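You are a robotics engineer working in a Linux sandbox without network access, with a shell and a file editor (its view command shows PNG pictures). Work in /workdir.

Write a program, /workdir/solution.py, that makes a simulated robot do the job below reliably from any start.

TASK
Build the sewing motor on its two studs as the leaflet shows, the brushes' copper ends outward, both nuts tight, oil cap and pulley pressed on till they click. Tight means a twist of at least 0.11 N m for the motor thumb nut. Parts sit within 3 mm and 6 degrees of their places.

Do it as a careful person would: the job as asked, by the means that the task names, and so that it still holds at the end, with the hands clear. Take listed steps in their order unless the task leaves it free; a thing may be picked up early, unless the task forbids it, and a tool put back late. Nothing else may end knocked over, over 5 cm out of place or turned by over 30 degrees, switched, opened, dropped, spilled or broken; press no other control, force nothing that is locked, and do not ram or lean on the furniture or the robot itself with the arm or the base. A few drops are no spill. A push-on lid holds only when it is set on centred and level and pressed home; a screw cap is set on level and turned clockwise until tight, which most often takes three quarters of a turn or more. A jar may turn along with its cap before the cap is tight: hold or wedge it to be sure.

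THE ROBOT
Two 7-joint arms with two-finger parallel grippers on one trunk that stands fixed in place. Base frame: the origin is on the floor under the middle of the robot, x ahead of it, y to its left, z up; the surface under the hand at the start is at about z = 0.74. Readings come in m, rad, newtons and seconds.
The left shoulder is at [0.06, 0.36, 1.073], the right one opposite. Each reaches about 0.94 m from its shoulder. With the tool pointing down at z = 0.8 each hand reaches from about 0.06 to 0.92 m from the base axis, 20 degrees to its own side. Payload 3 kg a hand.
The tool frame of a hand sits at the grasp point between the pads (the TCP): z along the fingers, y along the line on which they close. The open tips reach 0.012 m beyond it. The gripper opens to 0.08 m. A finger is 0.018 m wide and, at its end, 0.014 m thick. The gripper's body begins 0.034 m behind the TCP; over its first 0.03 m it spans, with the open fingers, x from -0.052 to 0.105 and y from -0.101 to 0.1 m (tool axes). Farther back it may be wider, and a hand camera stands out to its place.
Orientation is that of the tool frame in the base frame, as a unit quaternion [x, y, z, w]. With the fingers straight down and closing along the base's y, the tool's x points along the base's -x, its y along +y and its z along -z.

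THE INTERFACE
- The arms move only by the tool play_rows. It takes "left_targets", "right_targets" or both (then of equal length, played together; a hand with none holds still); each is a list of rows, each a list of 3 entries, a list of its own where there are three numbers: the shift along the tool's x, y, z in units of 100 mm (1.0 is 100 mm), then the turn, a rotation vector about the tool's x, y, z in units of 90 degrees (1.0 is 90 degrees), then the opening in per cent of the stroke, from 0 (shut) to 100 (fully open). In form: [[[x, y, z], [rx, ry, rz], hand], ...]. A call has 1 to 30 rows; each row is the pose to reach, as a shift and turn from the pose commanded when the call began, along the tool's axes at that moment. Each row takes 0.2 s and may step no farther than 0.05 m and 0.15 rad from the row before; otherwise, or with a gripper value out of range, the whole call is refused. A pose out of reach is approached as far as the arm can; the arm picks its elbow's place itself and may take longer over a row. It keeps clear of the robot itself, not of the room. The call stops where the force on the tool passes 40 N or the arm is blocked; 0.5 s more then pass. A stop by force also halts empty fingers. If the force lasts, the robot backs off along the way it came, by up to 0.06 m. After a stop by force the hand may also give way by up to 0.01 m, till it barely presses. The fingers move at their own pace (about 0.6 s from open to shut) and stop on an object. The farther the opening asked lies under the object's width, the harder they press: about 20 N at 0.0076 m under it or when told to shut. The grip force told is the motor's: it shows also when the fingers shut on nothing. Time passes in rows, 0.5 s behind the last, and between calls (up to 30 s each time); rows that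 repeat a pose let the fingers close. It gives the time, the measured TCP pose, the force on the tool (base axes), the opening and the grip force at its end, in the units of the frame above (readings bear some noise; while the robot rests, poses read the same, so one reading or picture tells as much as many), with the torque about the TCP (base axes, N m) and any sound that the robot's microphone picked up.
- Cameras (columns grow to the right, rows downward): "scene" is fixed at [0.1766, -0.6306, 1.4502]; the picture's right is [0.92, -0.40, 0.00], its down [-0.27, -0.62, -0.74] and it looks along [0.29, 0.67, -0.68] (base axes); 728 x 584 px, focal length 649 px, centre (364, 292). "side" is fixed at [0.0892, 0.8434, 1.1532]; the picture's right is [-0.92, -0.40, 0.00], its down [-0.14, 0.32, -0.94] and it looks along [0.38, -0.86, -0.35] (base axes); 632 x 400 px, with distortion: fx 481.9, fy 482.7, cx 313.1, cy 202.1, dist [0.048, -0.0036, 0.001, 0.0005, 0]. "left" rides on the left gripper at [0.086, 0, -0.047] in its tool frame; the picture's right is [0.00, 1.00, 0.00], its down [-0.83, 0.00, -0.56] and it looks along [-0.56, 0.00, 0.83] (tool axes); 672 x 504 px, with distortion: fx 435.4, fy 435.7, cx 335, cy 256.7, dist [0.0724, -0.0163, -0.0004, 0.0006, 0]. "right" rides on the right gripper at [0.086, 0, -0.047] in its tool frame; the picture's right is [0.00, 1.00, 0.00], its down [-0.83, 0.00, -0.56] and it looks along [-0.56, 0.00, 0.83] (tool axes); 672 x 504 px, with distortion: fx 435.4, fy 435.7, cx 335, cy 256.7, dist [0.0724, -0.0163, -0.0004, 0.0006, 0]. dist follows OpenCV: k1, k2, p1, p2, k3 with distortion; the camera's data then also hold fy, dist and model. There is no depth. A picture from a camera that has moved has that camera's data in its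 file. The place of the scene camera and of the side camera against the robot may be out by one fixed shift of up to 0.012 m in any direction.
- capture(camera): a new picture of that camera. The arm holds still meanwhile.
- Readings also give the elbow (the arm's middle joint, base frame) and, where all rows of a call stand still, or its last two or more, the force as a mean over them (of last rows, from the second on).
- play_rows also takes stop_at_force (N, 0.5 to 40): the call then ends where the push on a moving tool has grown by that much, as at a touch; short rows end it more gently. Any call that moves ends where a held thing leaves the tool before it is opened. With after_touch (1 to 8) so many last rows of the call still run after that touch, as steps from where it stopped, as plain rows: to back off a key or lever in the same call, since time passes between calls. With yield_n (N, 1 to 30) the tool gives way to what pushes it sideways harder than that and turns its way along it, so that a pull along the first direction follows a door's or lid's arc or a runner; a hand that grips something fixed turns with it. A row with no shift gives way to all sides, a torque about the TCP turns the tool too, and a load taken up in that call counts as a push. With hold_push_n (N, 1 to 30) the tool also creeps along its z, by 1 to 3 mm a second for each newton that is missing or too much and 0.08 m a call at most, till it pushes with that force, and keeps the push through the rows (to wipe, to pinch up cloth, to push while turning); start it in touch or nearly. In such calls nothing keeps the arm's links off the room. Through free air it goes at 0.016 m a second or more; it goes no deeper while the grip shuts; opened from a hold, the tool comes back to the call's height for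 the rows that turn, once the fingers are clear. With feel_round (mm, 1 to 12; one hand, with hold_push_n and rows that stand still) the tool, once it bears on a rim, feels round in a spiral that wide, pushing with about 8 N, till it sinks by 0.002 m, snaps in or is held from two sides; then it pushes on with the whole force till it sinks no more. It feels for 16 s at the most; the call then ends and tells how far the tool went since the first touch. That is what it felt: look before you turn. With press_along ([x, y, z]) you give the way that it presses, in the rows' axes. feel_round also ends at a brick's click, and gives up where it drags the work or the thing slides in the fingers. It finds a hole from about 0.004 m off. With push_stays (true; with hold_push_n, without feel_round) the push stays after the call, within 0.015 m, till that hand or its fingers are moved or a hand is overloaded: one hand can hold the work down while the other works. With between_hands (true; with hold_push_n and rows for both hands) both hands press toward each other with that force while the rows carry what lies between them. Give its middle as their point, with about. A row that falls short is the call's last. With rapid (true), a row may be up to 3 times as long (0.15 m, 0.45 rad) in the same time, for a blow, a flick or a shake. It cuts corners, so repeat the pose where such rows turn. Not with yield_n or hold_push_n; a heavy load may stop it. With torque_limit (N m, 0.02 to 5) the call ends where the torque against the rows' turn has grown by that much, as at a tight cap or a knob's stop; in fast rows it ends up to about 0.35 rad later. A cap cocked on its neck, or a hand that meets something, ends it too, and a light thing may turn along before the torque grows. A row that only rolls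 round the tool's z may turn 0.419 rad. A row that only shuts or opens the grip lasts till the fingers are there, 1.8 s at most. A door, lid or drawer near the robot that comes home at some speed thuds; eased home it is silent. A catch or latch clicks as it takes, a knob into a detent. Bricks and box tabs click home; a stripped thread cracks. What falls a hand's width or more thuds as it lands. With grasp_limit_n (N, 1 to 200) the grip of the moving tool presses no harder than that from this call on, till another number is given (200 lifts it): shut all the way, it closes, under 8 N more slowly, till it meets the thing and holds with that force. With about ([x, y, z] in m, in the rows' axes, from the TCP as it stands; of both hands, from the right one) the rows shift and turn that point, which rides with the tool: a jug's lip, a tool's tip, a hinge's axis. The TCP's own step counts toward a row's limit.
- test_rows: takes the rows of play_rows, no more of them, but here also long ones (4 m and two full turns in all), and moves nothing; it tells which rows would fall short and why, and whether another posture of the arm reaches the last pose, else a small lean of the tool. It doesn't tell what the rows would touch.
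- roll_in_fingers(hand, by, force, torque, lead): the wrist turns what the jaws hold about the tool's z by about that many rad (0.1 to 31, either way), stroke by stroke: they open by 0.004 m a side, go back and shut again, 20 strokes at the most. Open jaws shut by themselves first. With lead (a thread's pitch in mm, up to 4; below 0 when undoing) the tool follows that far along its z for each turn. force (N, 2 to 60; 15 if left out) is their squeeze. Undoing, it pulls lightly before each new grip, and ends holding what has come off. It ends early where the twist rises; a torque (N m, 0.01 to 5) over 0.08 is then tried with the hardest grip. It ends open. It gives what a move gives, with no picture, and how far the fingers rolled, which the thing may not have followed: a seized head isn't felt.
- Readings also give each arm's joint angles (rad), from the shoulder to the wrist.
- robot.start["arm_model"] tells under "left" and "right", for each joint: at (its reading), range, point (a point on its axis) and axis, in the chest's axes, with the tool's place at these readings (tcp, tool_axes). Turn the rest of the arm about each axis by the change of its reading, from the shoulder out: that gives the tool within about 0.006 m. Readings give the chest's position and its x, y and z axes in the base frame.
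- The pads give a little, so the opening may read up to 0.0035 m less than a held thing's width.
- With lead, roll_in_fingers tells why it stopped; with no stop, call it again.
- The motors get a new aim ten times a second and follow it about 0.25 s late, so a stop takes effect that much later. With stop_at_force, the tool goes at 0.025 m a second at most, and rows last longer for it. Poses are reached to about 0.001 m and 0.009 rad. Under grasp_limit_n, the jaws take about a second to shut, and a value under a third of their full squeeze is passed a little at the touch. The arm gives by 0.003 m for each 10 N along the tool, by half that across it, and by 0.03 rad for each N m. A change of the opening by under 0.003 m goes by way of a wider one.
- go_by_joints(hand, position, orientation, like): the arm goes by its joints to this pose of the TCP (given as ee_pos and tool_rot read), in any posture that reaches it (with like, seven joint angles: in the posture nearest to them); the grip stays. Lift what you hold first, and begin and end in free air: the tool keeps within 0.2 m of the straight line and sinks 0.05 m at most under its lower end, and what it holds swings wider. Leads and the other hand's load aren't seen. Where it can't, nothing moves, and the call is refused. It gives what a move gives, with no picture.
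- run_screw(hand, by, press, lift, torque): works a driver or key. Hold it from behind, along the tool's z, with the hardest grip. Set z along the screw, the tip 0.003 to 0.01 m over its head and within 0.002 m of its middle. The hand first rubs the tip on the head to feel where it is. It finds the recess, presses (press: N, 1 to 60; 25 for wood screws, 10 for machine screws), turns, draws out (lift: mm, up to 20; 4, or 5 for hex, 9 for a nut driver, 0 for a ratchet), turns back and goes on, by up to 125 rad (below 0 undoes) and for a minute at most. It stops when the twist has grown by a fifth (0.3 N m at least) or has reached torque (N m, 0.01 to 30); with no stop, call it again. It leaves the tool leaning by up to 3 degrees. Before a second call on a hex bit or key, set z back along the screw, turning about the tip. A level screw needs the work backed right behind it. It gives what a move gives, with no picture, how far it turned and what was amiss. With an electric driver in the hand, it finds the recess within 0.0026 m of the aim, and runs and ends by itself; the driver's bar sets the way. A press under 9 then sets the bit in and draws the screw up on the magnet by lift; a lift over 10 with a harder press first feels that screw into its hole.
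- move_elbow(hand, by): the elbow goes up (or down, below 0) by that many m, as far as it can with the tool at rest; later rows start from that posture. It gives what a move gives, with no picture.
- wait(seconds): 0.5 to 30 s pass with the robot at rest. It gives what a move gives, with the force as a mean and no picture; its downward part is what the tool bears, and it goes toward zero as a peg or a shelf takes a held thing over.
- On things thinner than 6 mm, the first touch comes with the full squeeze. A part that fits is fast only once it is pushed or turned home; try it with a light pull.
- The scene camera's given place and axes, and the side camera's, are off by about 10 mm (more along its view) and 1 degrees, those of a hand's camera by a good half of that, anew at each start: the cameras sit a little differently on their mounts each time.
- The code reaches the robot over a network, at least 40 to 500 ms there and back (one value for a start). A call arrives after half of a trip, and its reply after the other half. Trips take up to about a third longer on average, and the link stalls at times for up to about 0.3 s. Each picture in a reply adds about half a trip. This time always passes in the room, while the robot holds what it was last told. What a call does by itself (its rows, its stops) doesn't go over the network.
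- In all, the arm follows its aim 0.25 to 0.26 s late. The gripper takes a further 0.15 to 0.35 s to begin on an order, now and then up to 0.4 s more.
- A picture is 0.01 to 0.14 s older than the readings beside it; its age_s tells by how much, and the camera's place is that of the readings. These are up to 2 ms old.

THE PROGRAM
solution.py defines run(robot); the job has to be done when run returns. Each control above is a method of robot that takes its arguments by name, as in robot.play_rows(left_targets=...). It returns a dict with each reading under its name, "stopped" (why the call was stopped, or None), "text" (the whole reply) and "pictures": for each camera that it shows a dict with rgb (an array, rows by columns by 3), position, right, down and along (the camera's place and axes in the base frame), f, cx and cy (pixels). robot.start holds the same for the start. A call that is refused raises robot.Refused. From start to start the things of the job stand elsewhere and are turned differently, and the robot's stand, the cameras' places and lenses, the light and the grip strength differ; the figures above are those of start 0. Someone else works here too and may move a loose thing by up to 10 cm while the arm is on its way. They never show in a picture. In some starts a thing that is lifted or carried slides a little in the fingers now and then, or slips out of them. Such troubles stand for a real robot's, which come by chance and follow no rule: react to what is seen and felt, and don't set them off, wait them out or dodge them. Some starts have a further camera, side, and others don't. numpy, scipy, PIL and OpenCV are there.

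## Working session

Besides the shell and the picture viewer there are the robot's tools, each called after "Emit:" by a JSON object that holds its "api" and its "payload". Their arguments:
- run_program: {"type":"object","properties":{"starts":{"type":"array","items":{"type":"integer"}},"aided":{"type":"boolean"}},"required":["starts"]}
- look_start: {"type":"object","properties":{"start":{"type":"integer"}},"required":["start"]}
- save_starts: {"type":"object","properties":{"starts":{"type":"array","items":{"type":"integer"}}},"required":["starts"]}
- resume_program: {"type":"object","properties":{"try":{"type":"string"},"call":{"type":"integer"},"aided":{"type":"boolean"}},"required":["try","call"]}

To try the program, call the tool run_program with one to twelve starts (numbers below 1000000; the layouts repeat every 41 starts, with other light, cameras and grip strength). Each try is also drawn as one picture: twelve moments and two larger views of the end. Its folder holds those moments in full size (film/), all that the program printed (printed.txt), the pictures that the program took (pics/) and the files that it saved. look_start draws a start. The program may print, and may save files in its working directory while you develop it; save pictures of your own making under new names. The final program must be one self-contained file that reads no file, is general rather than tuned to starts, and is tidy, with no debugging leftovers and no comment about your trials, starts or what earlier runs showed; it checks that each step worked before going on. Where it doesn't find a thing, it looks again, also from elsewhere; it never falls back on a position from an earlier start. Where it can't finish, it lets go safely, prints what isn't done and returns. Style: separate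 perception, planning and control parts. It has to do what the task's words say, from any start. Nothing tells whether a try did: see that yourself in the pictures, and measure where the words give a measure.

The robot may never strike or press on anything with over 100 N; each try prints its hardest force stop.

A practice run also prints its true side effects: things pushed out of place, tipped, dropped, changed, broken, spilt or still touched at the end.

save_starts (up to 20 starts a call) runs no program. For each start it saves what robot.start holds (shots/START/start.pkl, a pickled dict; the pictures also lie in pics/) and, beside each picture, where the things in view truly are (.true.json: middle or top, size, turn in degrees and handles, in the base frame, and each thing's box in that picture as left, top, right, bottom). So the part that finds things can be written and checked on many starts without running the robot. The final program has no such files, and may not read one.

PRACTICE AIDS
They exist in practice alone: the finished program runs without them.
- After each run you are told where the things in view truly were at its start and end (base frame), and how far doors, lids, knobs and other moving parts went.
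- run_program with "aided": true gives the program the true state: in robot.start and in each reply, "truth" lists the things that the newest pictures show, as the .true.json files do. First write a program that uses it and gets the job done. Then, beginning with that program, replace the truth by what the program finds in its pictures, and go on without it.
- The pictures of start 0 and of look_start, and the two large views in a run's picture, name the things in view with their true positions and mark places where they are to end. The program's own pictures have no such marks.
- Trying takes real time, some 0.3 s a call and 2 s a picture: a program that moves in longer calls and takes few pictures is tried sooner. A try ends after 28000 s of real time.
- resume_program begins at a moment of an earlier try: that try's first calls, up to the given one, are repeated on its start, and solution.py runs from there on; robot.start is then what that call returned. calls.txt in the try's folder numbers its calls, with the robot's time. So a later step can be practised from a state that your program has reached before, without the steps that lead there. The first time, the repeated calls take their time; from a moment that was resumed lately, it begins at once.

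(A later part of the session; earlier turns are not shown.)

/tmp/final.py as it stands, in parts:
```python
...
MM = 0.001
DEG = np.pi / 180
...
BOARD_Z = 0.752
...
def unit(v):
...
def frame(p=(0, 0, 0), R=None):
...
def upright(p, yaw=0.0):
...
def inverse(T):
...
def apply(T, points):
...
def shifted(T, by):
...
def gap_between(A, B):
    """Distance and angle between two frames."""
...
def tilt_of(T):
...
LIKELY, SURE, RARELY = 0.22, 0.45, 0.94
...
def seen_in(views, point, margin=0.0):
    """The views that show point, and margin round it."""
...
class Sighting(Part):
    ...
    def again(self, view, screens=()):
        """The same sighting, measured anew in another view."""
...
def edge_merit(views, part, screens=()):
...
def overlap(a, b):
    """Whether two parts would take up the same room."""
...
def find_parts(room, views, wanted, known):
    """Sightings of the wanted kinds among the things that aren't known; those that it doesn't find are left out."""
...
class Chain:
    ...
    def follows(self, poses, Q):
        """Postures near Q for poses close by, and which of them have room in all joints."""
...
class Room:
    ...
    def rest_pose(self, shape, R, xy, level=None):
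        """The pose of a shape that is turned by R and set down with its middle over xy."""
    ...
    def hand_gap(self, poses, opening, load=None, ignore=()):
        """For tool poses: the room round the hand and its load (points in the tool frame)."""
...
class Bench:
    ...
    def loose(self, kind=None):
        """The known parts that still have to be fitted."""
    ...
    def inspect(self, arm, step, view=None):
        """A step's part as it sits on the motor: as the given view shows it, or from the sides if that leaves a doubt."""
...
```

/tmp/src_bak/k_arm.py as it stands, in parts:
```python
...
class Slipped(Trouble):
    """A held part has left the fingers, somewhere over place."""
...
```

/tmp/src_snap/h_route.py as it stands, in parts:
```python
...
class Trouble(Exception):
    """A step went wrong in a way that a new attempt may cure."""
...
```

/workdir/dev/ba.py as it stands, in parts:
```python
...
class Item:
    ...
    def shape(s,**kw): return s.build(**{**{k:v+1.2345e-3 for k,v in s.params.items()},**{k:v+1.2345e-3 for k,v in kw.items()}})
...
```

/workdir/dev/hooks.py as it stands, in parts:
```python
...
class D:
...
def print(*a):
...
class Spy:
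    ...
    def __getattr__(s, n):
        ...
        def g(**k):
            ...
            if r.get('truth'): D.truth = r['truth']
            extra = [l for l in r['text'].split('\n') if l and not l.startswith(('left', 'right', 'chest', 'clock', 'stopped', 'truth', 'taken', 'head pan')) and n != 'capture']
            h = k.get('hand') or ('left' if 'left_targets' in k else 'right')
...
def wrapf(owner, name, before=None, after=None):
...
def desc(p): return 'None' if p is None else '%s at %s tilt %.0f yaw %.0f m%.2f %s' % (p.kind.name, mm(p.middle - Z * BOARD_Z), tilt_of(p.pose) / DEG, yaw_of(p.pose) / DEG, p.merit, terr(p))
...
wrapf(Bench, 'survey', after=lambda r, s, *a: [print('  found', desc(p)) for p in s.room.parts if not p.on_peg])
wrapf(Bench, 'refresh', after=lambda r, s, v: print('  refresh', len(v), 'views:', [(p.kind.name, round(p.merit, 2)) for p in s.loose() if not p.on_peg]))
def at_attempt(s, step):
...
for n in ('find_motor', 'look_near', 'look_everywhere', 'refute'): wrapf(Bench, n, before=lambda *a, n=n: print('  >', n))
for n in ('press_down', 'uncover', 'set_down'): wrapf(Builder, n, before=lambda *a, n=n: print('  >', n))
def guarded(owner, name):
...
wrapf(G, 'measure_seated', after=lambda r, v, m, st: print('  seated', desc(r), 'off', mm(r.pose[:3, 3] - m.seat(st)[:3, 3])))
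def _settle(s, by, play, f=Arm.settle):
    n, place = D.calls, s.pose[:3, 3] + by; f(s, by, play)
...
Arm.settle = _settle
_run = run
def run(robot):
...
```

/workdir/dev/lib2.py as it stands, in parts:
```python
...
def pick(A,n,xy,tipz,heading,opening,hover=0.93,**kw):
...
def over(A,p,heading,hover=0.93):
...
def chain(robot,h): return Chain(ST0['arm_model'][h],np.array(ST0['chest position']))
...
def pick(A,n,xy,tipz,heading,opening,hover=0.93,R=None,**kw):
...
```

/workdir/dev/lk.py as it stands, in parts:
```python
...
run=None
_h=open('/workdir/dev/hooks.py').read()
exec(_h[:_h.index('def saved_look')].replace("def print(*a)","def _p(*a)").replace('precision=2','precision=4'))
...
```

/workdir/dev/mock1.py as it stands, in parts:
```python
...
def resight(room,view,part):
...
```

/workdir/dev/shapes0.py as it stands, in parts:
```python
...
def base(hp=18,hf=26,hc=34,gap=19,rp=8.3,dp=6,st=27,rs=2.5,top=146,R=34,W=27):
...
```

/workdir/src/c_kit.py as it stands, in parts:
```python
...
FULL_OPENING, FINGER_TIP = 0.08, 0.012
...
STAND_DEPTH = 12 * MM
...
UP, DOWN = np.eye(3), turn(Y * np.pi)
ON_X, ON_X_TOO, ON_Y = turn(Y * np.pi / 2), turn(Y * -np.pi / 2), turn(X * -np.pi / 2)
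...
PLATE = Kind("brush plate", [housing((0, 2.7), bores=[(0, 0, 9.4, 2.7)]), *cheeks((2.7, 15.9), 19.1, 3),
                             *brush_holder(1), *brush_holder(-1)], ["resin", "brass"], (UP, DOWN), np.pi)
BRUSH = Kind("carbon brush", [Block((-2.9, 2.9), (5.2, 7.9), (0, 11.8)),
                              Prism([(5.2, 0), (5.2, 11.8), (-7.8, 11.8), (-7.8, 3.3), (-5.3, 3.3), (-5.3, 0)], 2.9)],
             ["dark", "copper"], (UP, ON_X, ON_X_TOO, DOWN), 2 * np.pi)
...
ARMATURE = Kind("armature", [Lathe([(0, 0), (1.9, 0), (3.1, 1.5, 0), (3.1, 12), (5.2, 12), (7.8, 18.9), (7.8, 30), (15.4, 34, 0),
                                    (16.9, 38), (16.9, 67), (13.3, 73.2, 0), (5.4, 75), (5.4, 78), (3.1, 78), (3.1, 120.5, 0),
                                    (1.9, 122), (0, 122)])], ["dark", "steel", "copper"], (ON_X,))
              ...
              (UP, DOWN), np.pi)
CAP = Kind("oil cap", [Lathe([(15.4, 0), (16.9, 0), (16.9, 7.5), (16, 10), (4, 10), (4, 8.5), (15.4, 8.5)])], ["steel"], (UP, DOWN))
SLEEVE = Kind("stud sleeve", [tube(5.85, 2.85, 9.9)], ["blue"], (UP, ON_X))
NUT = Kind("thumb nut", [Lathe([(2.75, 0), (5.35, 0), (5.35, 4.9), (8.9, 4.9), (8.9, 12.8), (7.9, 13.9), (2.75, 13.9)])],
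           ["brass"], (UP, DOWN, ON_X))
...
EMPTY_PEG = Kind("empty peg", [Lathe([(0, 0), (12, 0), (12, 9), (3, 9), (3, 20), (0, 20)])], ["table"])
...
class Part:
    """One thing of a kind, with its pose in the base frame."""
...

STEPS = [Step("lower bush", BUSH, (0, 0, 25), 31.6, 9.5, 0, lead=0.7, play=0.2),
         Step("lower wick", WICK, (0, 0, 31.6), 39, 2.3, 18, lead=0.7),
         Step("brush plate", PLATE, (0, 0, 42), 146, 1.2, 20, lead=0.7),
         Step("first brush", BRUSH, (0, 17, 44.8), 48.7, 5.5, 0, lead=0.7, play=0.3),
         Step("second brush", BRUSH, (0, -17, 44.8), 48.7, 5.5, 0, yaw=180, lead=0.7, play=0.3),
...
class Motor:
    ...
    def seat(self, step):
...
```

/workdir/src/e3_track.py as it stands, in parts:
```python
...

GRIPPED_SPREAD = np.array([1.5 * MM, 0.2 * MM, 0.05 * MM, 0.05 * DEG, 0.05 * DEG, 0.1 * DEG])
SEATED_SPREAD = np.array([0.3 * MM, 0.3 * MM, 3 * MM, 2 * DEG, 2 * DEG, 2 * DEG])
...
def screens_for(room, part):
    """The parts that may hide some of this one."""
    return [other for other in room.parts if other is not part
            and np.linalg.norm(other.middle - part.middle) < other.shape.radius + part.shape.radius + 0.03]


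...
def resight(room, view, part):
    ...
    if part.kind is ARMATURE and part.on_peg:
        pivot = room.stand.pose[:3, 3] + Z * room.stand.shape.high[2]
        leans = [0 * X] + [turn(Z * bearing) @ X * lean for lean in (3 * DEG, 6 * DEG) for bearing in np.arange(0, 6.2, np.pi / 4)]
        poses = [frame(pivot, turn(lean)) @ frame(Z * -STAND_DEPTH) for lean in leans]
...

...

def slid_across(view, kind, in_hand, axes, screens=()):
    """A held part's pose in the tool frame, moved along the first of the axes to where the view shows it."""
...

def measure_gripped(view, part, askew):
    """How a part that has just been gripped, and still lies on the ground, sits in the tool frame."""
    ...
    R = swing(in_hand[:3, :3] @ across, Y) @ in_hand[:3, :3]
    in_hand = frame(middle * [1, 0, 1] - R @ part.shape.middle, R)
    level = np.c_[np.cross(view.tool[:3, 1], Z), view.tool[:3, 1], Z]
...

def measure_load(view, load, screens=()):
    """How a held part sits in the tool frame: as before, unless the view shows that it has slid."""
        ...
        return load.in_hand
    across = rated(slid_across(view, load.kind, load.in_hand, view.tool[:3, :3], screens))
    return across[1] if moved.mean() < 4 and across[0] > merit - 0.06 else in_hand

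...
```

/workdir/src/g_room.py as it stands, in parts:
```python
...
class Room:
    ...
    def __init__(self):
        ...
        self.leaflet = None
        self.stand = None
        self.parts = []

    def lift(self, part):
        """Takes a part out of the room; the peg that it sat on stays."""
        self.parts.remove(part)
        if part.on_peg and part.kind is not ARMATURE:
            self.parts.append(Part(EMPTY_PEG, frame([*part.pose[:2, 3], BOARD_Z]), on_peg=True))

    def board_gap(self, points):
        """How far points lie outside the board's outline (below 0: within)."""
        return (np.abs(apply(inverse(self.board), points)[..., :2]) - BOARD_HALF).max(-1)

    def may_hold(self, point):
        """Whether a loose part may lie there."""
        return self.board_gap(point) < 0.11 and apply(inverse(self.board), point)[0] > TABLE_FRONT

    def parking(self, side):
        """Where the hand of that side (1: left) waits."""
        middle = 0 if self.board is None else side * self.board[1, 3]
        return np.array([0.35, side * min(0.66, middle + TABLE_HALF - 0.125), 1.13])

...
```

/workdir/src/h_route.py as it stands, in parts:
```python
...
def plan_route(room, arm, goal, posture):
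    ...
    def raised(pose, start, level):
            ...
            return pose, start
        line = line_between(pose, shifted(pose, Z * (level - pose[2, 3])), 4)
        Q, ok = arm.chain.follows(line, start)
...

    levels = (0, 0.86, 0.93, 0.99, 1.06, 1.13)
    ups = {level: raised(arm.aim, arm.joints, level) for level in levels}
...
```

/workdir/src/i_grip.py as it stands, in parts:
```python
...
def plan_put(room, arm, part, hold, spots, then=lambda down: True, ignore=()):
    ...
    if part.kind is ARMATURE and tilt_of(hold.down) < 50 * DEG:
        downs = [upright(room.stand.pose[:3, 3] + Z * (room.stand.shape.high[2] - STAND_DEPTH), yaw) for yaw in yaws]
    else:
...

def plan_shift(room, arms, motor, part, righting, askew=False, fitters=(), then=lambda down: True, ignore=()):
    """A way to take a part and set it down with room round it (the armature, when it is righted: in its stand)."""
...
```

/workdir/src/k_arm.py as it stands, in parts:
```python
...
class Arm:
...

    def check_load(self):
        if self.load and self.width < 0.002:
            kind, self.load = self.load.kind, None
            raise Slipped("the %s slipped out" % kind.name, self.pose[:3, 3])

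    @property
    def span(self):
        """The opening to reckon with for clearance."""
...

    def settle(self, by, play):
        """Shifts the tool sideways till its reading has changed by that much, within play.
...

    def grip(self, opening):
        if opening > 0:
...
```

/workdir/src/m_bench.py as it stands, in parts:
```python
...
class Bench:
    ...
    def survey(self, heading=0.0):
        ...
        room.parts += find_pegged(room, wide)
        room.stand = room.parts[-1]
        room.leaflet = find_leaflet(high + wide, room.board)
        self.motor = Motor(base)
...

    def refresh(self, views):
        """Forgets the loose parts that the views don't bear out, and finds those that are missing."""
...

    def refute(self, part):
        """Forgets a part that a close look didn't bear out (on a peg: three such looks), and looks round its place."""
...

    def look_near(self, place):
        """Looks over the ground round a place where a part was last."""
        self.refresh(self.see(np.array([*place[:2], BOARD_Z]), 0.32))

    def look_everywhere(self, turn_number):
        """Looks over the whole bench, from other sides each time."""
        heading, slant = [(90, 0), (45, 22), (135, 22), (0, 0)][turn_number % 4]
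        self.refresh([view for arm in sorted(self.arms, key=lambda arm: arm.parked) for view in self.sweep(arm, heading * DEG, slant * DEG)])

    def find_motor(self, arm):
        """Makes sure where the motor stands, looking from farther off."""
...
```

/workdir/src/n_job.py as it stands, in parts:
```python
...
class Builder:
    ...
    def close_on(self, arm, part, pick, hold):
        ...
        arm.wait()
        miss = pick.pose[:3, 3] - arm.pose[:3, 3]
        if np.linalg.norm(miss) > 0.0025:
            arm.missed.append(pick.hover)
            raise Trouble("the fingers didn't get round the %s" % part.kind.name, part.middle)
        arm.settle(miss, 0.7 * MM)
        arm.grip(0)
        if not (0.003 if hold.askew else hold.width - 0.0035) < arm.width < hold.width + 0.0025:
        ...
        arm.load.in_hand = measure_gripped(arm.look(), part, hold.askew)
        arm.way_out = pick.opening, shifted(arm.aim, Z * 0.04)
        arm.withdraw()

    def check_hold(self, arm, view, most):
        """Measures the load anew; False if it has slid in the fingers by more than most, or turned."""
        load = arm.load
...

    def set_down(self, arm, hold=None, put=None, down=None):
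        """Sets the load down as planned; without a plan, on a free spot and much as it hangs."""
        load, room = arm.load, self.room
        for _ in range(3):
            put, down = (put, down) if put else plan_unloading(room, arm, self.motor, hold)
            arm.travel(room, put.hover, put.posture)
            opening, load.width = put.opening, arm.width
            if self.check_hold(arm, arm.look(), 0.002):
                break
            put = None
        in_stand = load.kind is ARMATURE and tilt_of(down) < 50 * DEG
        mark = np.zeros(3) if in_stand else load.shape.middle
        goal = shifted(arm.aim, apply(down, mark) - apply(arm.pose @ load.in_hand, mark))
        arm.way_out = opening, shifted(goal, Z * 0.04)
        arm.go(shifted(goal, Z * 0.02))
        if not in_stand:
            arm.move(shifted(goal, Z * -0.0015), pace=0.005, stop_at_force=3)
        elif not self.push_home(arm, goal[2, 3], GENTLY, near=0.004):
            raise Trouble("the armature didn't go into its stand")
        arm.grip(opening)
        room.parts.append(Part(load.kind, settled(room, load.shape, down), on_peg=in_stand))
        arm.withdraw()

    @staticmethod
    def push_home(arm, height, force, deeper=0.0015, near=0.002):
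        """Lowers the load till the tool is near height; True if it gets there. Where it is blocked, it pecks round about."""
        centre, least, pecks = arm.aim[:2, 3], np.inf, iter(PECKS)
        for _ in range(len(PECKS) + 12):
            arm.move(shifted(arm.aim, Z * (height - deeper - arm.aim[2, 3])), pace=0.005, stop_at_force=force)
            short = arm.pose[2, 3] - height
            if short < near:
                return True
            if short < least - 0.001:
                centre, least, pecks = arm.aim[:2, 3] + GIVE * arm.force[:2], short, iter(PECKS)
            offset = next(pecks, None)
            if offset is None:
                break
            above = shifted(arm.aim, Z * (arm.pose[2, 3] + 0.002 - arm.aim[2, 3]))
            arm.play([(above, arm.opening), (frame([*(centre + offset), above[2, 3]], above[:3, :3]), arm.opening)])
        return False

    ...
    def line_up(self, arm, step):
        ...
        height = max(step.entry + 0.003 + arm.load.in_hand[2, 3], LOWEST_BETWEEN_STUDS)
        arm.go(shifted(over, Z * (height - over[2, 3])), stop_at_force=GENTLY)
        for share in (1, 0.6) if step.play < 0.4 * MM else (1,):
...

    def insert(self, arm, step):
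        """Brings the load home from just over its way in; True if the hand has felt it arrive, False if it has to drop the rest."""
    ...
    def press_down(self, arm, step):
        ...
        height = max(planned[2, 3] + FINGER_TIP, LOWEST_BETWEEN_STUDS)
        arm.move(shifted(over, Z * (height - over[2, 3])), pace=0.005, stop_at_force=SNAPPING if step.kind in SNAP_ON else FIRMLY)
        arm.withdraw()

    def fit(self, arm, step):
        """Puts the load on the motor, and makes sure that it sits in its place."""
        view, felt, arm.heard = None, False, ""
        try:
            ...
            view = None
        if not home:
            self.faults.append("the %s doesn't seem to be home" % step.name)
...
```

Emit:
{"api": "resume_program", "payload": {"try": "029_start141", "call": 81, "aided": true}}

```text
start 141: the program ran to its end; ended at 182 s after 19 calls; force stops 0; side effects: none; picture: runs/033_start141/film.png
truly, at the start (base frame, m): lower end shield middle [0.455, -0.06, 0.825], turned -90.0 degrees; bearing bush middle [0.354, 0.163, 0.759], turned -165.0 degrees; felt oil wick middle [0.33, 0.126, 0.761], turned -90.0 degrees; bearing bush middle [0.309, -0.122, 0.759], turned -77.0 degrees; felt oil wick middle [0.33, -0.246, 0.761], turned -90.0 degrees; brush plate middle [0.338, 0.252, 0.76], turned 170.0 degrees; carbon brush middle [0.253, 0.281, 0.746], turned 178.0 degrees; carbon brush middle [0.562, 0.027, 0.758], turned -102.0 degrees; field stack middle [0.259, -0.053, 0.774], turned 27.0 degrees; armature middle [0.415, 0.279, 0.77], turned -54.0 degrees; cooling fan middle [0.41, -0.185, 0.762], turned -90.0 degrees; thrust washer middle [0.41, -0.255, 0.763], turned -90.0 degrees; upper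 end shield middle [0.494, -0.195, 0.764], turned 113.0 degrees; stud sleeve middle [0.33, -0.31, 0.761], turned -90.0 degrees; stud sleeve middle [0.33, -0.37, 0.761], turned -90.0 degrees; oil cap middle [0.473, -0.447, 0.757], turned 94.0 degrees
truly, at the end (base frame, m): lower end shield middle [0.455, -0.06, 0.825], turned -90.0 degrees; bearing bush middle [0.455, -0.06, 0.784], turned 50.0 degrees; felt oil wick middle [0.33, 0.126, 0.761], turned -90.0 degrees; bearing bush middle [0.309, -0.122, 0.759], turned -77.0 degrees; felt oil wick middle [0.33, -0.246, 0.761], turned -90.0 degrees; brush plate middle [0.338, 0.252, 0.76], turned 170.0 degrees; carbon brush middle [0.253, 0.281, 0.746], turned 178.0 degrees; carbon brush middle [0.562, 0.027, 0.758], turned -102.0 degrees; field stack middle [0.259, -0.053, 0.774], turned 27.0 degrees; armature middle [0.415, 0.279, 0.77], turned -54.0 degrees; cooling fan middle [0.41, -0.185, 0.762], turned -90.0 degrees; thrust washer middle [0.41, -0.255, 0.763], turned -90.0 degrees; upper end shield middle [0.494, -0.195, 0.764], turned 113.0 degrees; stud sleeve middle [0.33, -0.31, 0.761], turned -90.0 degrees; stud sleeve middle [0.33, -0.37, 0.761], turned -90.0 degrees; motor thumb nut middle [0.371, -0.377, 0.759], turned -82.0 degrees
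0.8 0.0 open 23.6 seen [  0.76   0.14 -35.97] tries 4 -> [-0.2  0.2 32. ] tilt 0
```

Emit:
{"api": "resume_program", "payload": {"try": "029_start141", "call": 81, "aided": true}}

```text
start 141: the program ran to its end; ended at 178 s after 16 calls; force stops 0; side effects: none; picture: runs/034_start141/film.png
truly, at the start (base frame, m): lower end shield middle [0.455, -0.06, 0.825], turned -90.0 degrees; bearing bush middle [0.354, 0.163, 0.759], turned -165.0 degrees; felt oil wick middle [0.33, 0.126, 0.761], turned -90.0 degrees; bearing bush middle [0.309, -0.122, 0.759], turned -77.0 degrees; felt oil wick middle [0.33, -0.246, 0.761], turned -90.0 degrees; brush plate middle [0.338, 0.252, 0.76], turned 170.0 degrees; carbon brush middle [0.253, 0.281, 0.746], turned 178.0 degrees; carbon brush middle [0.562, 0.027, 0.758], turned -102.0 degrees; field stack middle [0.259, -0.053, 0.774], turned 27.0 degrees; armature middle [0.415, 0.279, 0.77], turned -54.0 degrees; cooling fan middle [0.41, -0.185, 0.762], turned -90.0 degrees; thrust washer middle [0.41, -0.255, 0.763], turned -90.0 degrees; upper end shield middle [0.494, -0.195, 0.764], turned 113.0 degrees; stud sleeve middle [0.33, -0.31, 0.761], turned -90.0 degrees; stud sleeve middle [0.33, -0.37, 0.761], turned -90.0 degrees; oil cap middle [0.473, -0.447, 0.757], turned 94.0 degrees
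truly, at the end (base frame, m): lower end shield middle [0.455, -0.06, 0.825], turned -90.0 degrees; bearing bush middle [0.455, -0.06, 0.784], turned 58.0 degrees; felt oil wick middle [0.33, 0.126, 0.761], turned -90.0 degrees; bearing bush middle [0.309, -0.122, 0.759], turned -77.0 degrees; felt oil wick middle [0.33, -0.246, 0.761], turned -90.0 degrees; brush plate middle [0.338, 0.252, 0.76], turned 170.0 degrees; carbon brush middle [0.253, 0.281, 0.746], turned 178.0 degrees; carbon brush middle [0.562, 0.027, 0.758], turned -102.0 degrees; field stack middle [0.259, -0.053, 0.774], turned 27.0 degrees; armature middle [0.415, 0.279, 0.77], turned -54.0 degrees; cooling fan middle [0.41, -0.185, 0.762], turned -90.0 degrees; thrust washer middle [0.41, -0.255, 0.763], turned -90.0 degrees; upper end shield middle [0.494, -0.195, 0.764], turned 113.0 degrees; stud sleeve middle [0.33, -0.31, 0.761], turned -90.0 degrees; stud sleeve middle [0.33, -0.37, 0.761], turned -90.0 degrees; motor thumb nut middle [0.371, -0.377, 0.759], turned -82.0 degrees
-0.8 0.0 open 23.6 seen [ -0.75   0.11 -36.2 ] tries 3 -> [-0.2  0.2 32. ] tilt 0
```

Emit:
{"api": "resume_program", "payload": {"try": "029_start141", "call": 81, "aided": true}}

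```text
start 141: the program ran to its end; ended at 177 s after 16 calls; force stops 0; side effects: none; picture: runs/035_start141/film.png
truly, at the start (base frame, m): lower end shield middle [0.455, -0.06, 0.825], turned -90.0 degrees; bearing bush middle [0.354, 0.163, 0.759], turned -165.0 degrees; felt oil wick middle [0.33, 0.126, 0.761], turned -90.0 degrees; bearing bush middle [0.309, -0.122, 0.759], turned -77.0 degrees; felt oil wick middle [0.33, -0.246, 0.761], turned -90.0 degrees; brush plate middle [0.338, 0.252, 0.76], turned 170.0 degrees; carbon brush middle [0.253, 0.281, 0.746], turned 178.0 degrees; carbon brush middle [0.562, 0.027, 0.758], turned -102.0 degrees; field stack middle [0.259, -0.053, 0.774], turned 27.0 degrees; armature middle [0.415, 0.279, 0.77], turned -54.0 degrees; cooling fan middle [0.41, -0.185, 0.762], turned -90.0 degrees; thrust washer middle [0.41, -0.255, 0.763], turned -90.0 degrees; upper end shield middle [0.494, -0.195, 0.764], turned 113.0 degrees; stud sleeve middle [0.33, -0.31, 0.761], turned -90.0 degrees; stud sleeve middle [0.33, -0.37, 0.761], turned -90.0 degrees; oil cap middle [0.473, -0.447, 0.757], turned 94.0 degrees
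truly, at the end (base frame, m): lower end shield middle [0.455, -0.06, 0.825], turned -90.0 degrees; bearing bush middle [0.455, -0.06, 0.784], turned 58.0 degrees; felt oil wick middle [0.33, 0.126, 0.761], turned -90.0 degrees; bearing bush middle [0.309, -0.122, 0.759], turned -77.0 degrees; felt oil wick middle [0.33, -0.246, 0.761], turned -90.0 degrees; brush plate middle [0.338, 0.252, 0.76], turned 170.0 degrees; carbon brush middle [0.253, 0.281, 0.746], turned 178.0 degrees; carbon brush middle [0.562, 0.027, 0.758], turned -102.0 degrees; field stack middle [0.259, -0.053, 0.774], turned 27.0 degrees; armature middle [0.415, 0.279, 0.77], turned -54.0 degrees; cooling fan middle [0.41, -0.185, 0.762], turned -90.0 degrees; thrust washer middle [0.41, -0.255, 0.763], turned -90.0 degrees; upper end shield middle [0.494, -0.195, 0.764], turned 113.0 degrees; stud sleeve middle [0.33, -0.31, 0.761], turned -90.0 degrees; stud sleeve middle [0.33, -0.37, 0.761], turned -90.0 degrees; motor thumb nut middle [0.371, -0.377, 0.759], turned -82.0 degrees
0.0 0.8 open 23.6 seen [  0.03   0.65 -38.54] tries 3 -> [-0.2  0.2 32. ] tilt 0
```

```bash
cd /workdir; for r in 033 034 035; do echo $r; cat runs/$r*/log.txt | sed -e 's/  */ /g' -e 's/^\[[^]]*\]//' | cut -c1-130; done
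```

```text
033
 aim [0. 0. 0.] pose [-0.61 -0.2 0. ] seen [ 0.02 0.05 -36.36]
 aim [ 0.55 -0.03 0. ] pose [ 0.59 -0.2 -0.3 ] seen [ 1.09 0.02 -36.34]
 aim [ 0.34 -0.04 0. ] pose [ 0.59 -0.1 0. ] seen [ 1.13 0.02 -36.05]
 aim [ 0.11 -0.06 0. ] pose [ 0.19 0. -0.5 ] seen [ 0.71 0.15 -36.51]
 aim [ 0.17 -0.16 0. ] pose [0.19 0. 0.1 ] seen [ 0.76 0.14 -35.97]
034
 aim [0. 0. 0.] pose [-0.61 -0.2 0. ] seen [ 0.02 0.05 -36.36]
 aim [-1.43 -0.25 0. ] pose [-1.61 -0. -0.4 ] seen [ -1.15 0.21 -36.44]
 aim [-1.26 -0.21 0. ] pose [-0.61 0. 0.1 ] seen [ -0.13 0.13 -35.94]
 aim [-1.28 -0.13 0. ] pose [-1.21 -0. 0. ] seen [ -0.75 0.11 -36.2 ]
035
 aim [0. 0. 0.] pose [-0.61 -0.2 0. ] seen [ 0.02 0.05 -36.36]
 aim [-0.02 0.75 -2.4 ] pose [-0.32 0.6 -2.5 ] seen [ 0.1 1.04 -38.77]
 aim [-0.12 0.51 0. ] pose [-0.52 0.8 -0.1 ] seen [ 0.13 1.08 -36.19]
 aim [-0.25 0.22 -2.4 ] pose [-0.61 0.5 -2.3 ] seen [ 0.03 0.65 -38.54]
```

```bash
cd /workdir
python - <<'E'
import re
def sub(f,a,b,n=1):
    s=open(f).read(); assert s.count(a)>=1,(f,a); open(f,'w').write(s.replace(a,b) if n==0 else s.replace(a,b,n))
def cut(f,a,b,new):
    s=open(f).read(); i=s.index(a); j=s.index(b,i); open(f,'w').write(s[:i]+new+s[j:])
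sub('src/c_kit.py','lead=0.7','lead=1',0)
# arm
cut('src/k_arm.py','    def settle(','    def grip(','''    def shift(self, by, height):
        """Shifts the tool sideways by most of that, and to a height. The arm follows no step under a millimetre, hence the hop."""
        goal = frame([*(self.aim[:2, 3] + 0.75 * by[:2]), height], self.aim[:3, :3])
        return self.play([(shifted(goal, Z * 0.0025), self.opening), (goal, self.opening)], stop_at_force=5)

''')
cut('src/k_arm.py','    def check_load(','    @property\n    def span','''    def check_load(self):
        load = self.load
        if load and (self.width < 0.002 or "left the tool" in (self.stopped or "")):
            self.grip(min(load.width + 0.004, FULL_OPENING))
            raise Slipped("the %s slipped out" % load.kind.name, self.pose[:3, 3])

''')
# job
sub('src/n_job.py','''        miss = pick.pose[:3, 3] - arm.pose[:3, 3]
        if np.linalg.norm(miss) > 0.0025:
            arm.missed.append(pick.hover)
            raise Trouble("the fingers didn't get round the %s" % part.kind.name, part.middle)
        arm.settle(miss, 0.7 * MM)
''','''        if gap_between(pick.pose, arm.pose)[0] > 0.0028:
            arm.missed.append(pick.hover)
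            raise Trouble("the fingers didn't get round the %s" % part.kind.name, part.middle)
        for _ in range(4):
            miss = (pick.pose - arm.pose)[:3, 3]
            if np.linalg.norm(miss[:2]) < 0.7 * MM:
                break
            arm.shift(miss, pick.pose[2, 3])
''')
sub('src/n_job.py','arm.way_out = pick.opening, shifted(arm.aim, Z * 0.04)','arm.way_out = pick.opening, pick.hover if part.on_peg else shifted(arm.aim, Z * 0.04)')
cut('src/n_job.py','        arm.go(shifted(over, Z * (height - over[2, 3])), stop_at_force=GENTLY)','    def insert(','''        low = self.push_home(arm, height, GENTLY, 0)
        for tries in range(14 if low else 0):
            miss = self.sight_motor(arm, step)[0]
            if low and np.linalg.norm(miss) < step.play * (1 + tries / 10):
                return seat.opening
            low = arm.shift(miss, height)
        arm.missed.append(seat.hover)
        raise Trouble("the %s can't be lined up" % step.name)

''')
cut('src/n_job.py','    def set_down(','    @staticmethod\n    def push_home','''    def set_down(self, arm, hold=None, put=None, down=None):
        """Sets the load down as planned; without a plan, on a free spot and much as it hangs."""
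        for _ in range(3):
            put, down = (put, down) if put else plan_unloading(self.room, arm, self.motor, hold)
            arm.travel(self.room, put.hover, put.posture)
            opening, arm.load.width = put.opening, arm.width
            if self.check_hold(arm, arm.look(), 0.002):
                break
            put = None
        self.let_go(arm, down, opening)

    def let_go(self, arm, down, opening):
        """Lowers the load to about the pose down, and opens."""
        load = arm.load
        in_stand = load.kind is ARMATURE and tilt_of(down) < 50 * DEG
        mark = np.zeros(3) if in_stand else load.shape.middle
        goal = shifted(arm.aim, apply(down, mark) - apply(arm.pose @ load.in_hand, mark))
        arm.way_out = opening, shifted(goal, Z * 0.04)
        arm.go(shifted(goal, Z * 0.02))
        if not in_stand:
            arm.move(shifted(goal, Z * -0.0015), pace=0.003, stop_at_force=3)
        elif not self.push_home(arm, goal[2, 3], GENTLY, near=0.004):
            raise Trouble("the armature didn't go into its stand")
        arm.grip(opening)
        self.room.parts.append(Part(load.kind, settled(self.room, load.shape, down), on_peg=in_stand))
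        arm.withdraw()

    def free_hand(self, arm):
        """Takes a hand clear and sets down what it holds: straight below, if it gets to no better place."""
        arm.withdraw()
        try:
            if arm.load:
                self.set_down(arm)
        except Trouble:
            down = arm.load and plan_lowering(self.room, arm)
            if down is None:
                raise
            self.let_go(arm, down, min(arm.width + 0.006, FULL_OPENING))

''')
cut('src/n_job.py','        view, felt, arm.heard = None, False, ""','        if not home:','''        view, felt, place, arm.heard = None, False, self.motor.base.middle, ""
        try:
            opening = self.line_up(arm, step)
            felt = self.insert(arm, step)
            arm.grip(0.021 if step.kind is BRUSH else min(opening, arm.width + 0.009))
            arm.way_out = arm.opening, arm.way_out[1]
            arm.move(shifted(arm.aim, Z * min(0.045, arm.way_out[1][2, 3] - arm.aim[2, 3])), pace=0.015)
            view = arm.look()
        except Slipped as slip:
            if np.linalg.norm((slip.place - place)[:2]) > 0.05:
                raise
            print("%s: %s" % (step.name, slip))
        arm.withdraw()
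        for pressed in range(3):
            part = self.bench.inspect(arm, step, view)
            if part.merit < (0.12 if felt else LIKELY):
                raise Trouble("the %s isn't in its place" % step.name, place)
            home = self.motor.is_home(part, step) and (step.kind not in SNAP_ON or "snap" in arm.heard)
            if home or pressed == 2:
                break
            view = None
            try:
                self.press_down(arm, step)
            except Trouble as trouble:
                print("%s: %s" % (step.name, trouble))
            arm.withdraw()
''')
sub('src/n_job.py','''stop_at_force=SNAPPING if step.kind in SNAP_ON else FIRMLY)
        arm.withdraw()
''','''stop_at_force=SNAPPING if step.kind in SNAP_ON else FIRMLY)
''')
sub('src/n_job.py','''            arm.withdraw()
            if arm.load:
                self.set_down(arm)
        if trouble.place''','''            self.free_hand(arm)
        if trouble.place''')
sub('src/n_job.py','''                    arm.withdraw()
                    if arm.load:
                        self.set_down(arm)
                    arm.park''','''                    self.free_hand(arm)
                    arm.park''')
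sub('src/i_grip.py','''def plan_shift(''','''def plan_lowering(room, arm):
    """The pose that an arm's load takes on the ground straight below it; None if something is in the way."""
    pose = arm.pose @ arm.load.in_hand
    down = room.rest_pose(arm.load.shape, pose[:3, :3], apply(pose, arm.load.shape.middle))
    way = line_between(arm.pose, shifted(down @ inverse(arm.load.in_hand), Z * 0.005), 12)
    standing = arm.load.kind is ARMATURE and tilt_of(down) < 50 * DEG
    return None if standing or room.hand_gap(way, arm.width + 0.006, arm.load_points).min() < 0 else down


def plan_shift(''')
# measuring
sub('src/e3_track.py','GRIPPED_SPREAD = np.array([1.5 * MM, 0.2 * MM, 0.05 * MM,','GRIPPED_SPREAD = np.array([0.02 * MM, 0.2 * MM, 1 * MM,')
cut('src/e3_track.py','def slid_across(','def measure_gripped','''def risen(view, kind, in_hand, screens=()):
    """A held part's pose in the tool frame, moved up or down to where the view shows it."""
    across = unit(view.tool[:3, 1] * [1, 1, 0])
    axes = np.c_[np.cross(across, Z), across, Z]
    starts = [shifted(view.tool @ in_hand, Z * rise * MM) for rise in (0.3, 1.5, -0.9)]
    found = [Part(kind, fit([view], kind.shape, start, GRIPPED_SPREAD, axes, screens)) for start in starts]
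    return inverse(view.tool) @ max(found, key=lambda part: edge_merit([view], part, screens)).pose


''')
cut('src/e3_track.py','    in_hand = frame(middle * [1, 0, 1] - R @ part.shape.middle, R)','def measure_load','''    return risen(view, part.kind, frame(middle * [1, 0, 1] - R @ part.shape.middle, R))


''')
sub('src/e3_track.py','''    across = rated(slid_across(view, load.kind, load.in_hand, view.tool[:3, :3], screens))
    return across[1] if moved.mean() < 4 and across[0] > merit - 0.06 else in_hand''','''    sunk = rated(risen(view, load.kind, load.in_hand, screens))
    return sunk[1] if moved.mean() < 4 and sunk[0] > merit - 0.06 else in_hand''')
# routes
cut('src/h_route.py','        line = line_between(pose, shifted(pose, Z * (level - pose[2, 3])), 4)','    levels = (0, 0.86','''        outward = unit((pose[:3, 3] - arm.chain.pivots[0]) * [1, 1, 0])
        for reach in (0, 0.05, -0.05, 0.1):
            line = line_between(pose, shifted(pose, Z * (level - pose[2, 3]) + reach * outward), 10 if reach else 4)
            Q, ok = arm.chain.follows(line, start)
            gap = room.hand_gap(np.array([pose, *line]), arm.span, arm.load_points) if ok.all() else None
            if ok.all() and gap.min() > min(0.002, gap[0] - 0.002):
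                return line[-1], Q[-1]
        return None

''')
E
python - <<'E'
s=open('/workdir/dev/hooks.py').read()
i=s.index('def _settle'); j=s.index('_run = run')
s=s[:i]+s[j:]
s=s.replace("for n in ('press_down', 'uncover', 'set_down')","for n in ('press_down', 'uncover', 'set_down', 'let_go')")
s=s.replace("""if l and not l.startswith(('left',""","""if l and not l.startswith(('stops so far', 'left',""")
s=s.replace("[(p.kind.name, round(p.merit, 2)) for p in s.loose() if not p.on_peg]","'missing', [k.name for k in s.missing()], 'new', [desc(p) for p in s.loose() if p not in D.before]").replace("wrapf(Bench, 'refresh', after","wrapf(Bench, 'refresh', before=lambda s, v: setattr(D, 'before', s.loose()), after")
open('/workdir/dev/hooks.py','w').write(s)
E
cat dev/p0.py | head -20
```

```text
exec(open('/workdir/dev/all.py').read()); sys.path.insert(0,'/workdir/dev')
from dat import *
TR=pickle.load(open('/workdir/dev/truth.pkl','rb'))
def views_of(s,mounts=None):
    cams={h:Camera(h) for h in ('left','right')}; V=[]
    if mounts:
        for h in cams: cams[h].mount=mounts[h]
    for c in load(s):
        v=View(c,cams[c['hand']],c['tcp'][:3,3],c['width']); v.tag=c['tag']; v.of=c.get('of'); v.truth=c['truth']; V.append(v)
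    return cams,V
def tget(s,n): return [t for t in TR[s] if n in t['name']]
def tboard(s): return frame(np.array(tget(s,'fan')[0]['centre'])*[1,1,0]+[0.015,0.125,BOARD_Z])
def tbase(s):
    b=tget(s,'lower')[0]; return upright([*b['centre'][:2],BOARD_Z],b['yaw']*DEG)
def draw(v,items,zoom=1,box=None,gamma=0.7,screens=()):
    im=(255*(v.rgb/255.)**gamma).astype(np.uint8)
    im[cv2.morphologyEx(v.usable,cv2.MORPH_GRADIENT,np.ones((2,2),np.uint8))>0]=(0,255,255)
    o=np.zeros(2)
    if box is not None:
        c,r=box; o=np.round(np.array(c)-r); im=cv2.warpAffine(im,np.array([[1,0,-o[0]],[0,1,-o[1]]],float),(2*r,2*r))
```

```bash
cd /workdir; cat > dev/ed.py <<'E'
def sub(f,a,b,n=1):
    f='/workdir/'+f; s=open(f).read(); assert s.count(a)>=1,(f,a); open(f,'w').write(s.replace(a,b) if n==0 else s.replace(a,b,n))
def cut(f,a,b,new):
    f='/workdir/'+f; s=open(f).read(); i=s.index(a); j=s.index(b,i) if b else len(s); open(f,'w').write(s[:i]+new+s[j:])
E
python - <<'E'
exec(open('/workdir/dev/ed.py').read())
cut('src/m_bench.py','    def refresh(','    def refute(','''    def missing(self):
        """The kinds that still have to be fitted, and of which no loose part is known."""
        wanted = [step.kind for step in STEPS[len(self.motor.parts) - 1:]]
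        for part in self.loose():
            if part.kind in wanted:
                wanted.remove(part.kind)
        return wanted

    def refresh(self, views):
        """Forgets the loose parts that the views don't bear out, and finds those that are missing or have moved into sight."""
        room, unseen = self.room, []
        for part in (part for part in self.loose() if not part.on_peg):
            near = seen_in(views, part.middle, part.shape.radius)
            if not near:
                unseen.append(part)
            elif refit(near, part, 0.003, screens_for(room, part)).merit < LIKELY:
                room.parts.remove(part)
        for berth in room.berths:
            found = berth.kind in self.missing() and first(resight(room, view, berth) for view in seen_in(views, berth.middle))
            if found and found.merit > SURE and not any(overlap(found, part) for part in self.loose()):
                room.put_back(found)
        phantoms = [part for part in self.refuted if sum(overlap(part, other) for other in self.refuted) > 1]
        for found in find_parts(room, views, self.missing() + [part.kind for part in unseen], room.parts + phantoms):
            if found.kind not in self.missing() and found.merit > SURE:
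                room.parts.remove(min((part for part in unseen if part.kind is found.kind and part in room.parts),
                                      key=lambda part: np.linalg.norm(part.middle - found.middle)))
            if found.kind in self.missing():
                room.parts.append(found)

''')
cut('src/m_bench.py','    def look_near(','    def look_everywhere(','''    def look_near(self, place):
        """Looks over the ground round a place where a part was last: from above, and while something is missing, from two sides."""
        point, views = np.array([*place[:2], BOARD_Z]), []
        away = np.arctan2(*(point - self.motor.base.middle)[1::-1])
        for headings, slant in ((ANY_HEADING, 0), ([away + 60 * DEG], 26), ([away - 60 * DEG], 26)):
            if not views or self.missing():
                views += self.see(point, 0.32, headings, slant * DEG)
                self.refresh(views)

''')
sub('src/m_bench.py','''        room.stand = room.parts[-1]
''','''        room.set_stand(room.parts[-1])
''')
cut('src/g_room.py','        self.stand = None','    def board_gap','''        self.parts = []
        self.berths = []

    def set_stand(self, stand):
        """The first of the berths, where parts sit on something of the board's own, is that of the armature in its stand."""
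        self.berths.insert(0, Part(ARMATURE, stand.pose @ frame(Z * (stand.shape.high[2] - STAND_DEPTH)), on_peg=True))

    def lift(self, part):
        """Takes a part out of the room; the peg that it sat on stays."""
        self.parts.remove(part)
        if part.on_peg and part.kind is not ARMATURE:
            self.parts.append(Part(EMPTY_PEG, frame([*part.pose[:2, 3], BOARD_Z]), on_peg=True))
            self.berths.append(part)

    def put_back(self, part):
        """Enters a part that sits in its berth again."""
        self.parts = [other for other in self.parts if other.kind is not EMPTY_PEG
                      or np.linalg.norm(other.middle - part.middle) > 0.02] + [part]

''')
sub('src/i_grip.py','downs = [upright(room.stand.pose[:3, 3] + Z * (room.stand.shape.high[2] - STAND_DEPTH), yaw) for yaw in yaws]','downs = [upright(room.berths[0].pose[:3, 3], yaw) for yaw in yaws]')
sub('src/e3_track.py','''    return [other for other in room.parts if other is not part
''','''    return [other for other in room.parts if other is not part and other.kind is not EMPTY_PEG
''')
sub('src/e3_track.py','''        pivot = room.stand.pose[:3, 3] + Z * room.stand.shape.high[2]
''','''        pivot = room.berths[0].pose[:3, 3] + Z * STAND_DEPTH
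''')
sub('src/e3_track.py','for lean in (3 * DEG, 6 * DEG) for bearing in np.arange(0, 6.2, np.pi / 4)]','for lean in np.array([3, 6, 9, 12]) * DEG\n                           for bearing in np.arange(0, 6.2, min(0.8, 3 * DEG / lean))]')
sub('src/c_kit.py','["resin", "brass"], (UP, DOWN), np.pi)','["resin", "brass"], (UP, DOWN, ON_Y), np.pi)')
sub('src/c_kit.py','''              (UP, DOWN), np.pi)''','''              (UP, DOWN, ON_Y), np.pi)''')
sub('src/c_kit.py','["steel"], (UP, DOWN))\nSLEEVE','["steel"],\n           (UP, DOWN, ON_X))\nSLEEVE')
E
grep -n "\.stand" src/*.py dev/*.py | cut -c1-120; cat dev/all.py | head -8; cat dev/mock1.py | head -40
```

```text
dev/t12.py:8:    room.parts=[motor.base]+[Part(k,room.board@frame(np.array(p)*MM),True) for k,p in PEGS]; room.stand=roo
dev/t31.py:7:    print(desc(v.room.stand))
import glob,pickle,time,sys,json,os
import cv2; cv2.setNumThreads(1)
for f in sorted(glob.glob('/workdir/src/*.py')): exec(compile(open(f).read(),f,'exec'))
np.set_printoptions(precision=4,suppress=True,linewidth=200)
# control-flow test: perfect arms, stubbed perception, random troubles
exec(open('/workdir/dev/t12.py').read().split("if __name__")[0])
import random,traceback
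P=float(os.environ.get('P',0.06))
def luck(p=1): return random.random()<P*p
class Mock:
    class Refused(Exception): pass
    def __init__(s):
        s.start=pickle.load(open('/workdir/shots/0/start.pkl','rb')); s.st=dict(s.start); s.n=0; s.want=0.02; s.strokes=0
        s.C={h:Chain(s.start['arm_model'][h],np.array(s.start['chest position'])) for h in ('left','right')}
    def T(s,h): return frame(s.st[h+'_ee_pos'],Rotation.from_quat(s.st[h+'_tool_rot']).as_matrix())
    def set(s,h,T,q):
        Q,ok=s.C[h].solve(T[None],np.array([q]),ease=0.2)
        if not ok[0]: T=s.C[h].tools(Q)[0]
        s.st[h+'_ee_pos']=T[:3,3]; s.st[h+'_tool_rot']=Rotation.from_matrix(T[:3,:3]).as_quat(); s.st[h+'_joint angles']=Q[0]
    def play_rows(s,**kw):
        h='left' if 'left_targets' in kw else 'right'; rows=kw[h+'_targets']; r=rows[-1]; s.n+=1; s.st['stopped']=None; s.st['text']=''
        assert 1<=len(rows)<=30; prev=np.eye(4)
        for x in rows:
            T=frame(np.array(x[0])*0.1,turn(np.array(x[1])*np.pi/2)); d,a=gap_between(prev,T); v=turn_vector(prev[:3,:3].T@T[:3,:3])
            assert d<=0.05 and a<=(0.419 if np.hypot(*v[:2])<0.02 and d<0.002 else 0.15),(d,a,v); prev=T
        if kw.get('stop_at_force',0)>4 and luck(): s.st['stopped']='force'; r=rows[len(rows)//2]
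        if kw.get('stop_at_force',0)>20 and not luck(3): s.st['text']='heard: snap'
        if 'torque_limit' in kw:
            s.strokes+=1
            if s.strokes>4 and not luck(2): s.st['stopped']='torque'; r=rows[0]
        s.set(h,s.T(h)@frame(np.array(r[0])*0.1,turn(np.array(r[1])*np.pi/2)),s.st[h+'_joint angles'])
        w=r[2]*0.0008
        s.st[h+'_width']=w if w>0 else (s.want if s.st[h+'_width']>0 else 0)
        return s.st
    def go_by_joints(s,hand,position,orientation,like):
        s.n+=1; s.st['stopped']=None; s.set(hand,frame(position,Rotation.from_quat(orientation).as_matrix()),like)
        if luck(0.3) and any(a.load for a in bench.arms if a.side==hand):
            s.st[hand+'_width']=0; a=[a for a in bench.arms if a.load][0]; lost.append(a.load.kind)
        return s.st
    def wait(s,seconds): return s.st
    def capture(s,camera): return dict(pictures=s.start['pictures'])
class V:
    def __init__(s,pic,cam,tcp,w): s.tool=[a for a in bench.arms if a.camera is cam][0].pose
View=V
```

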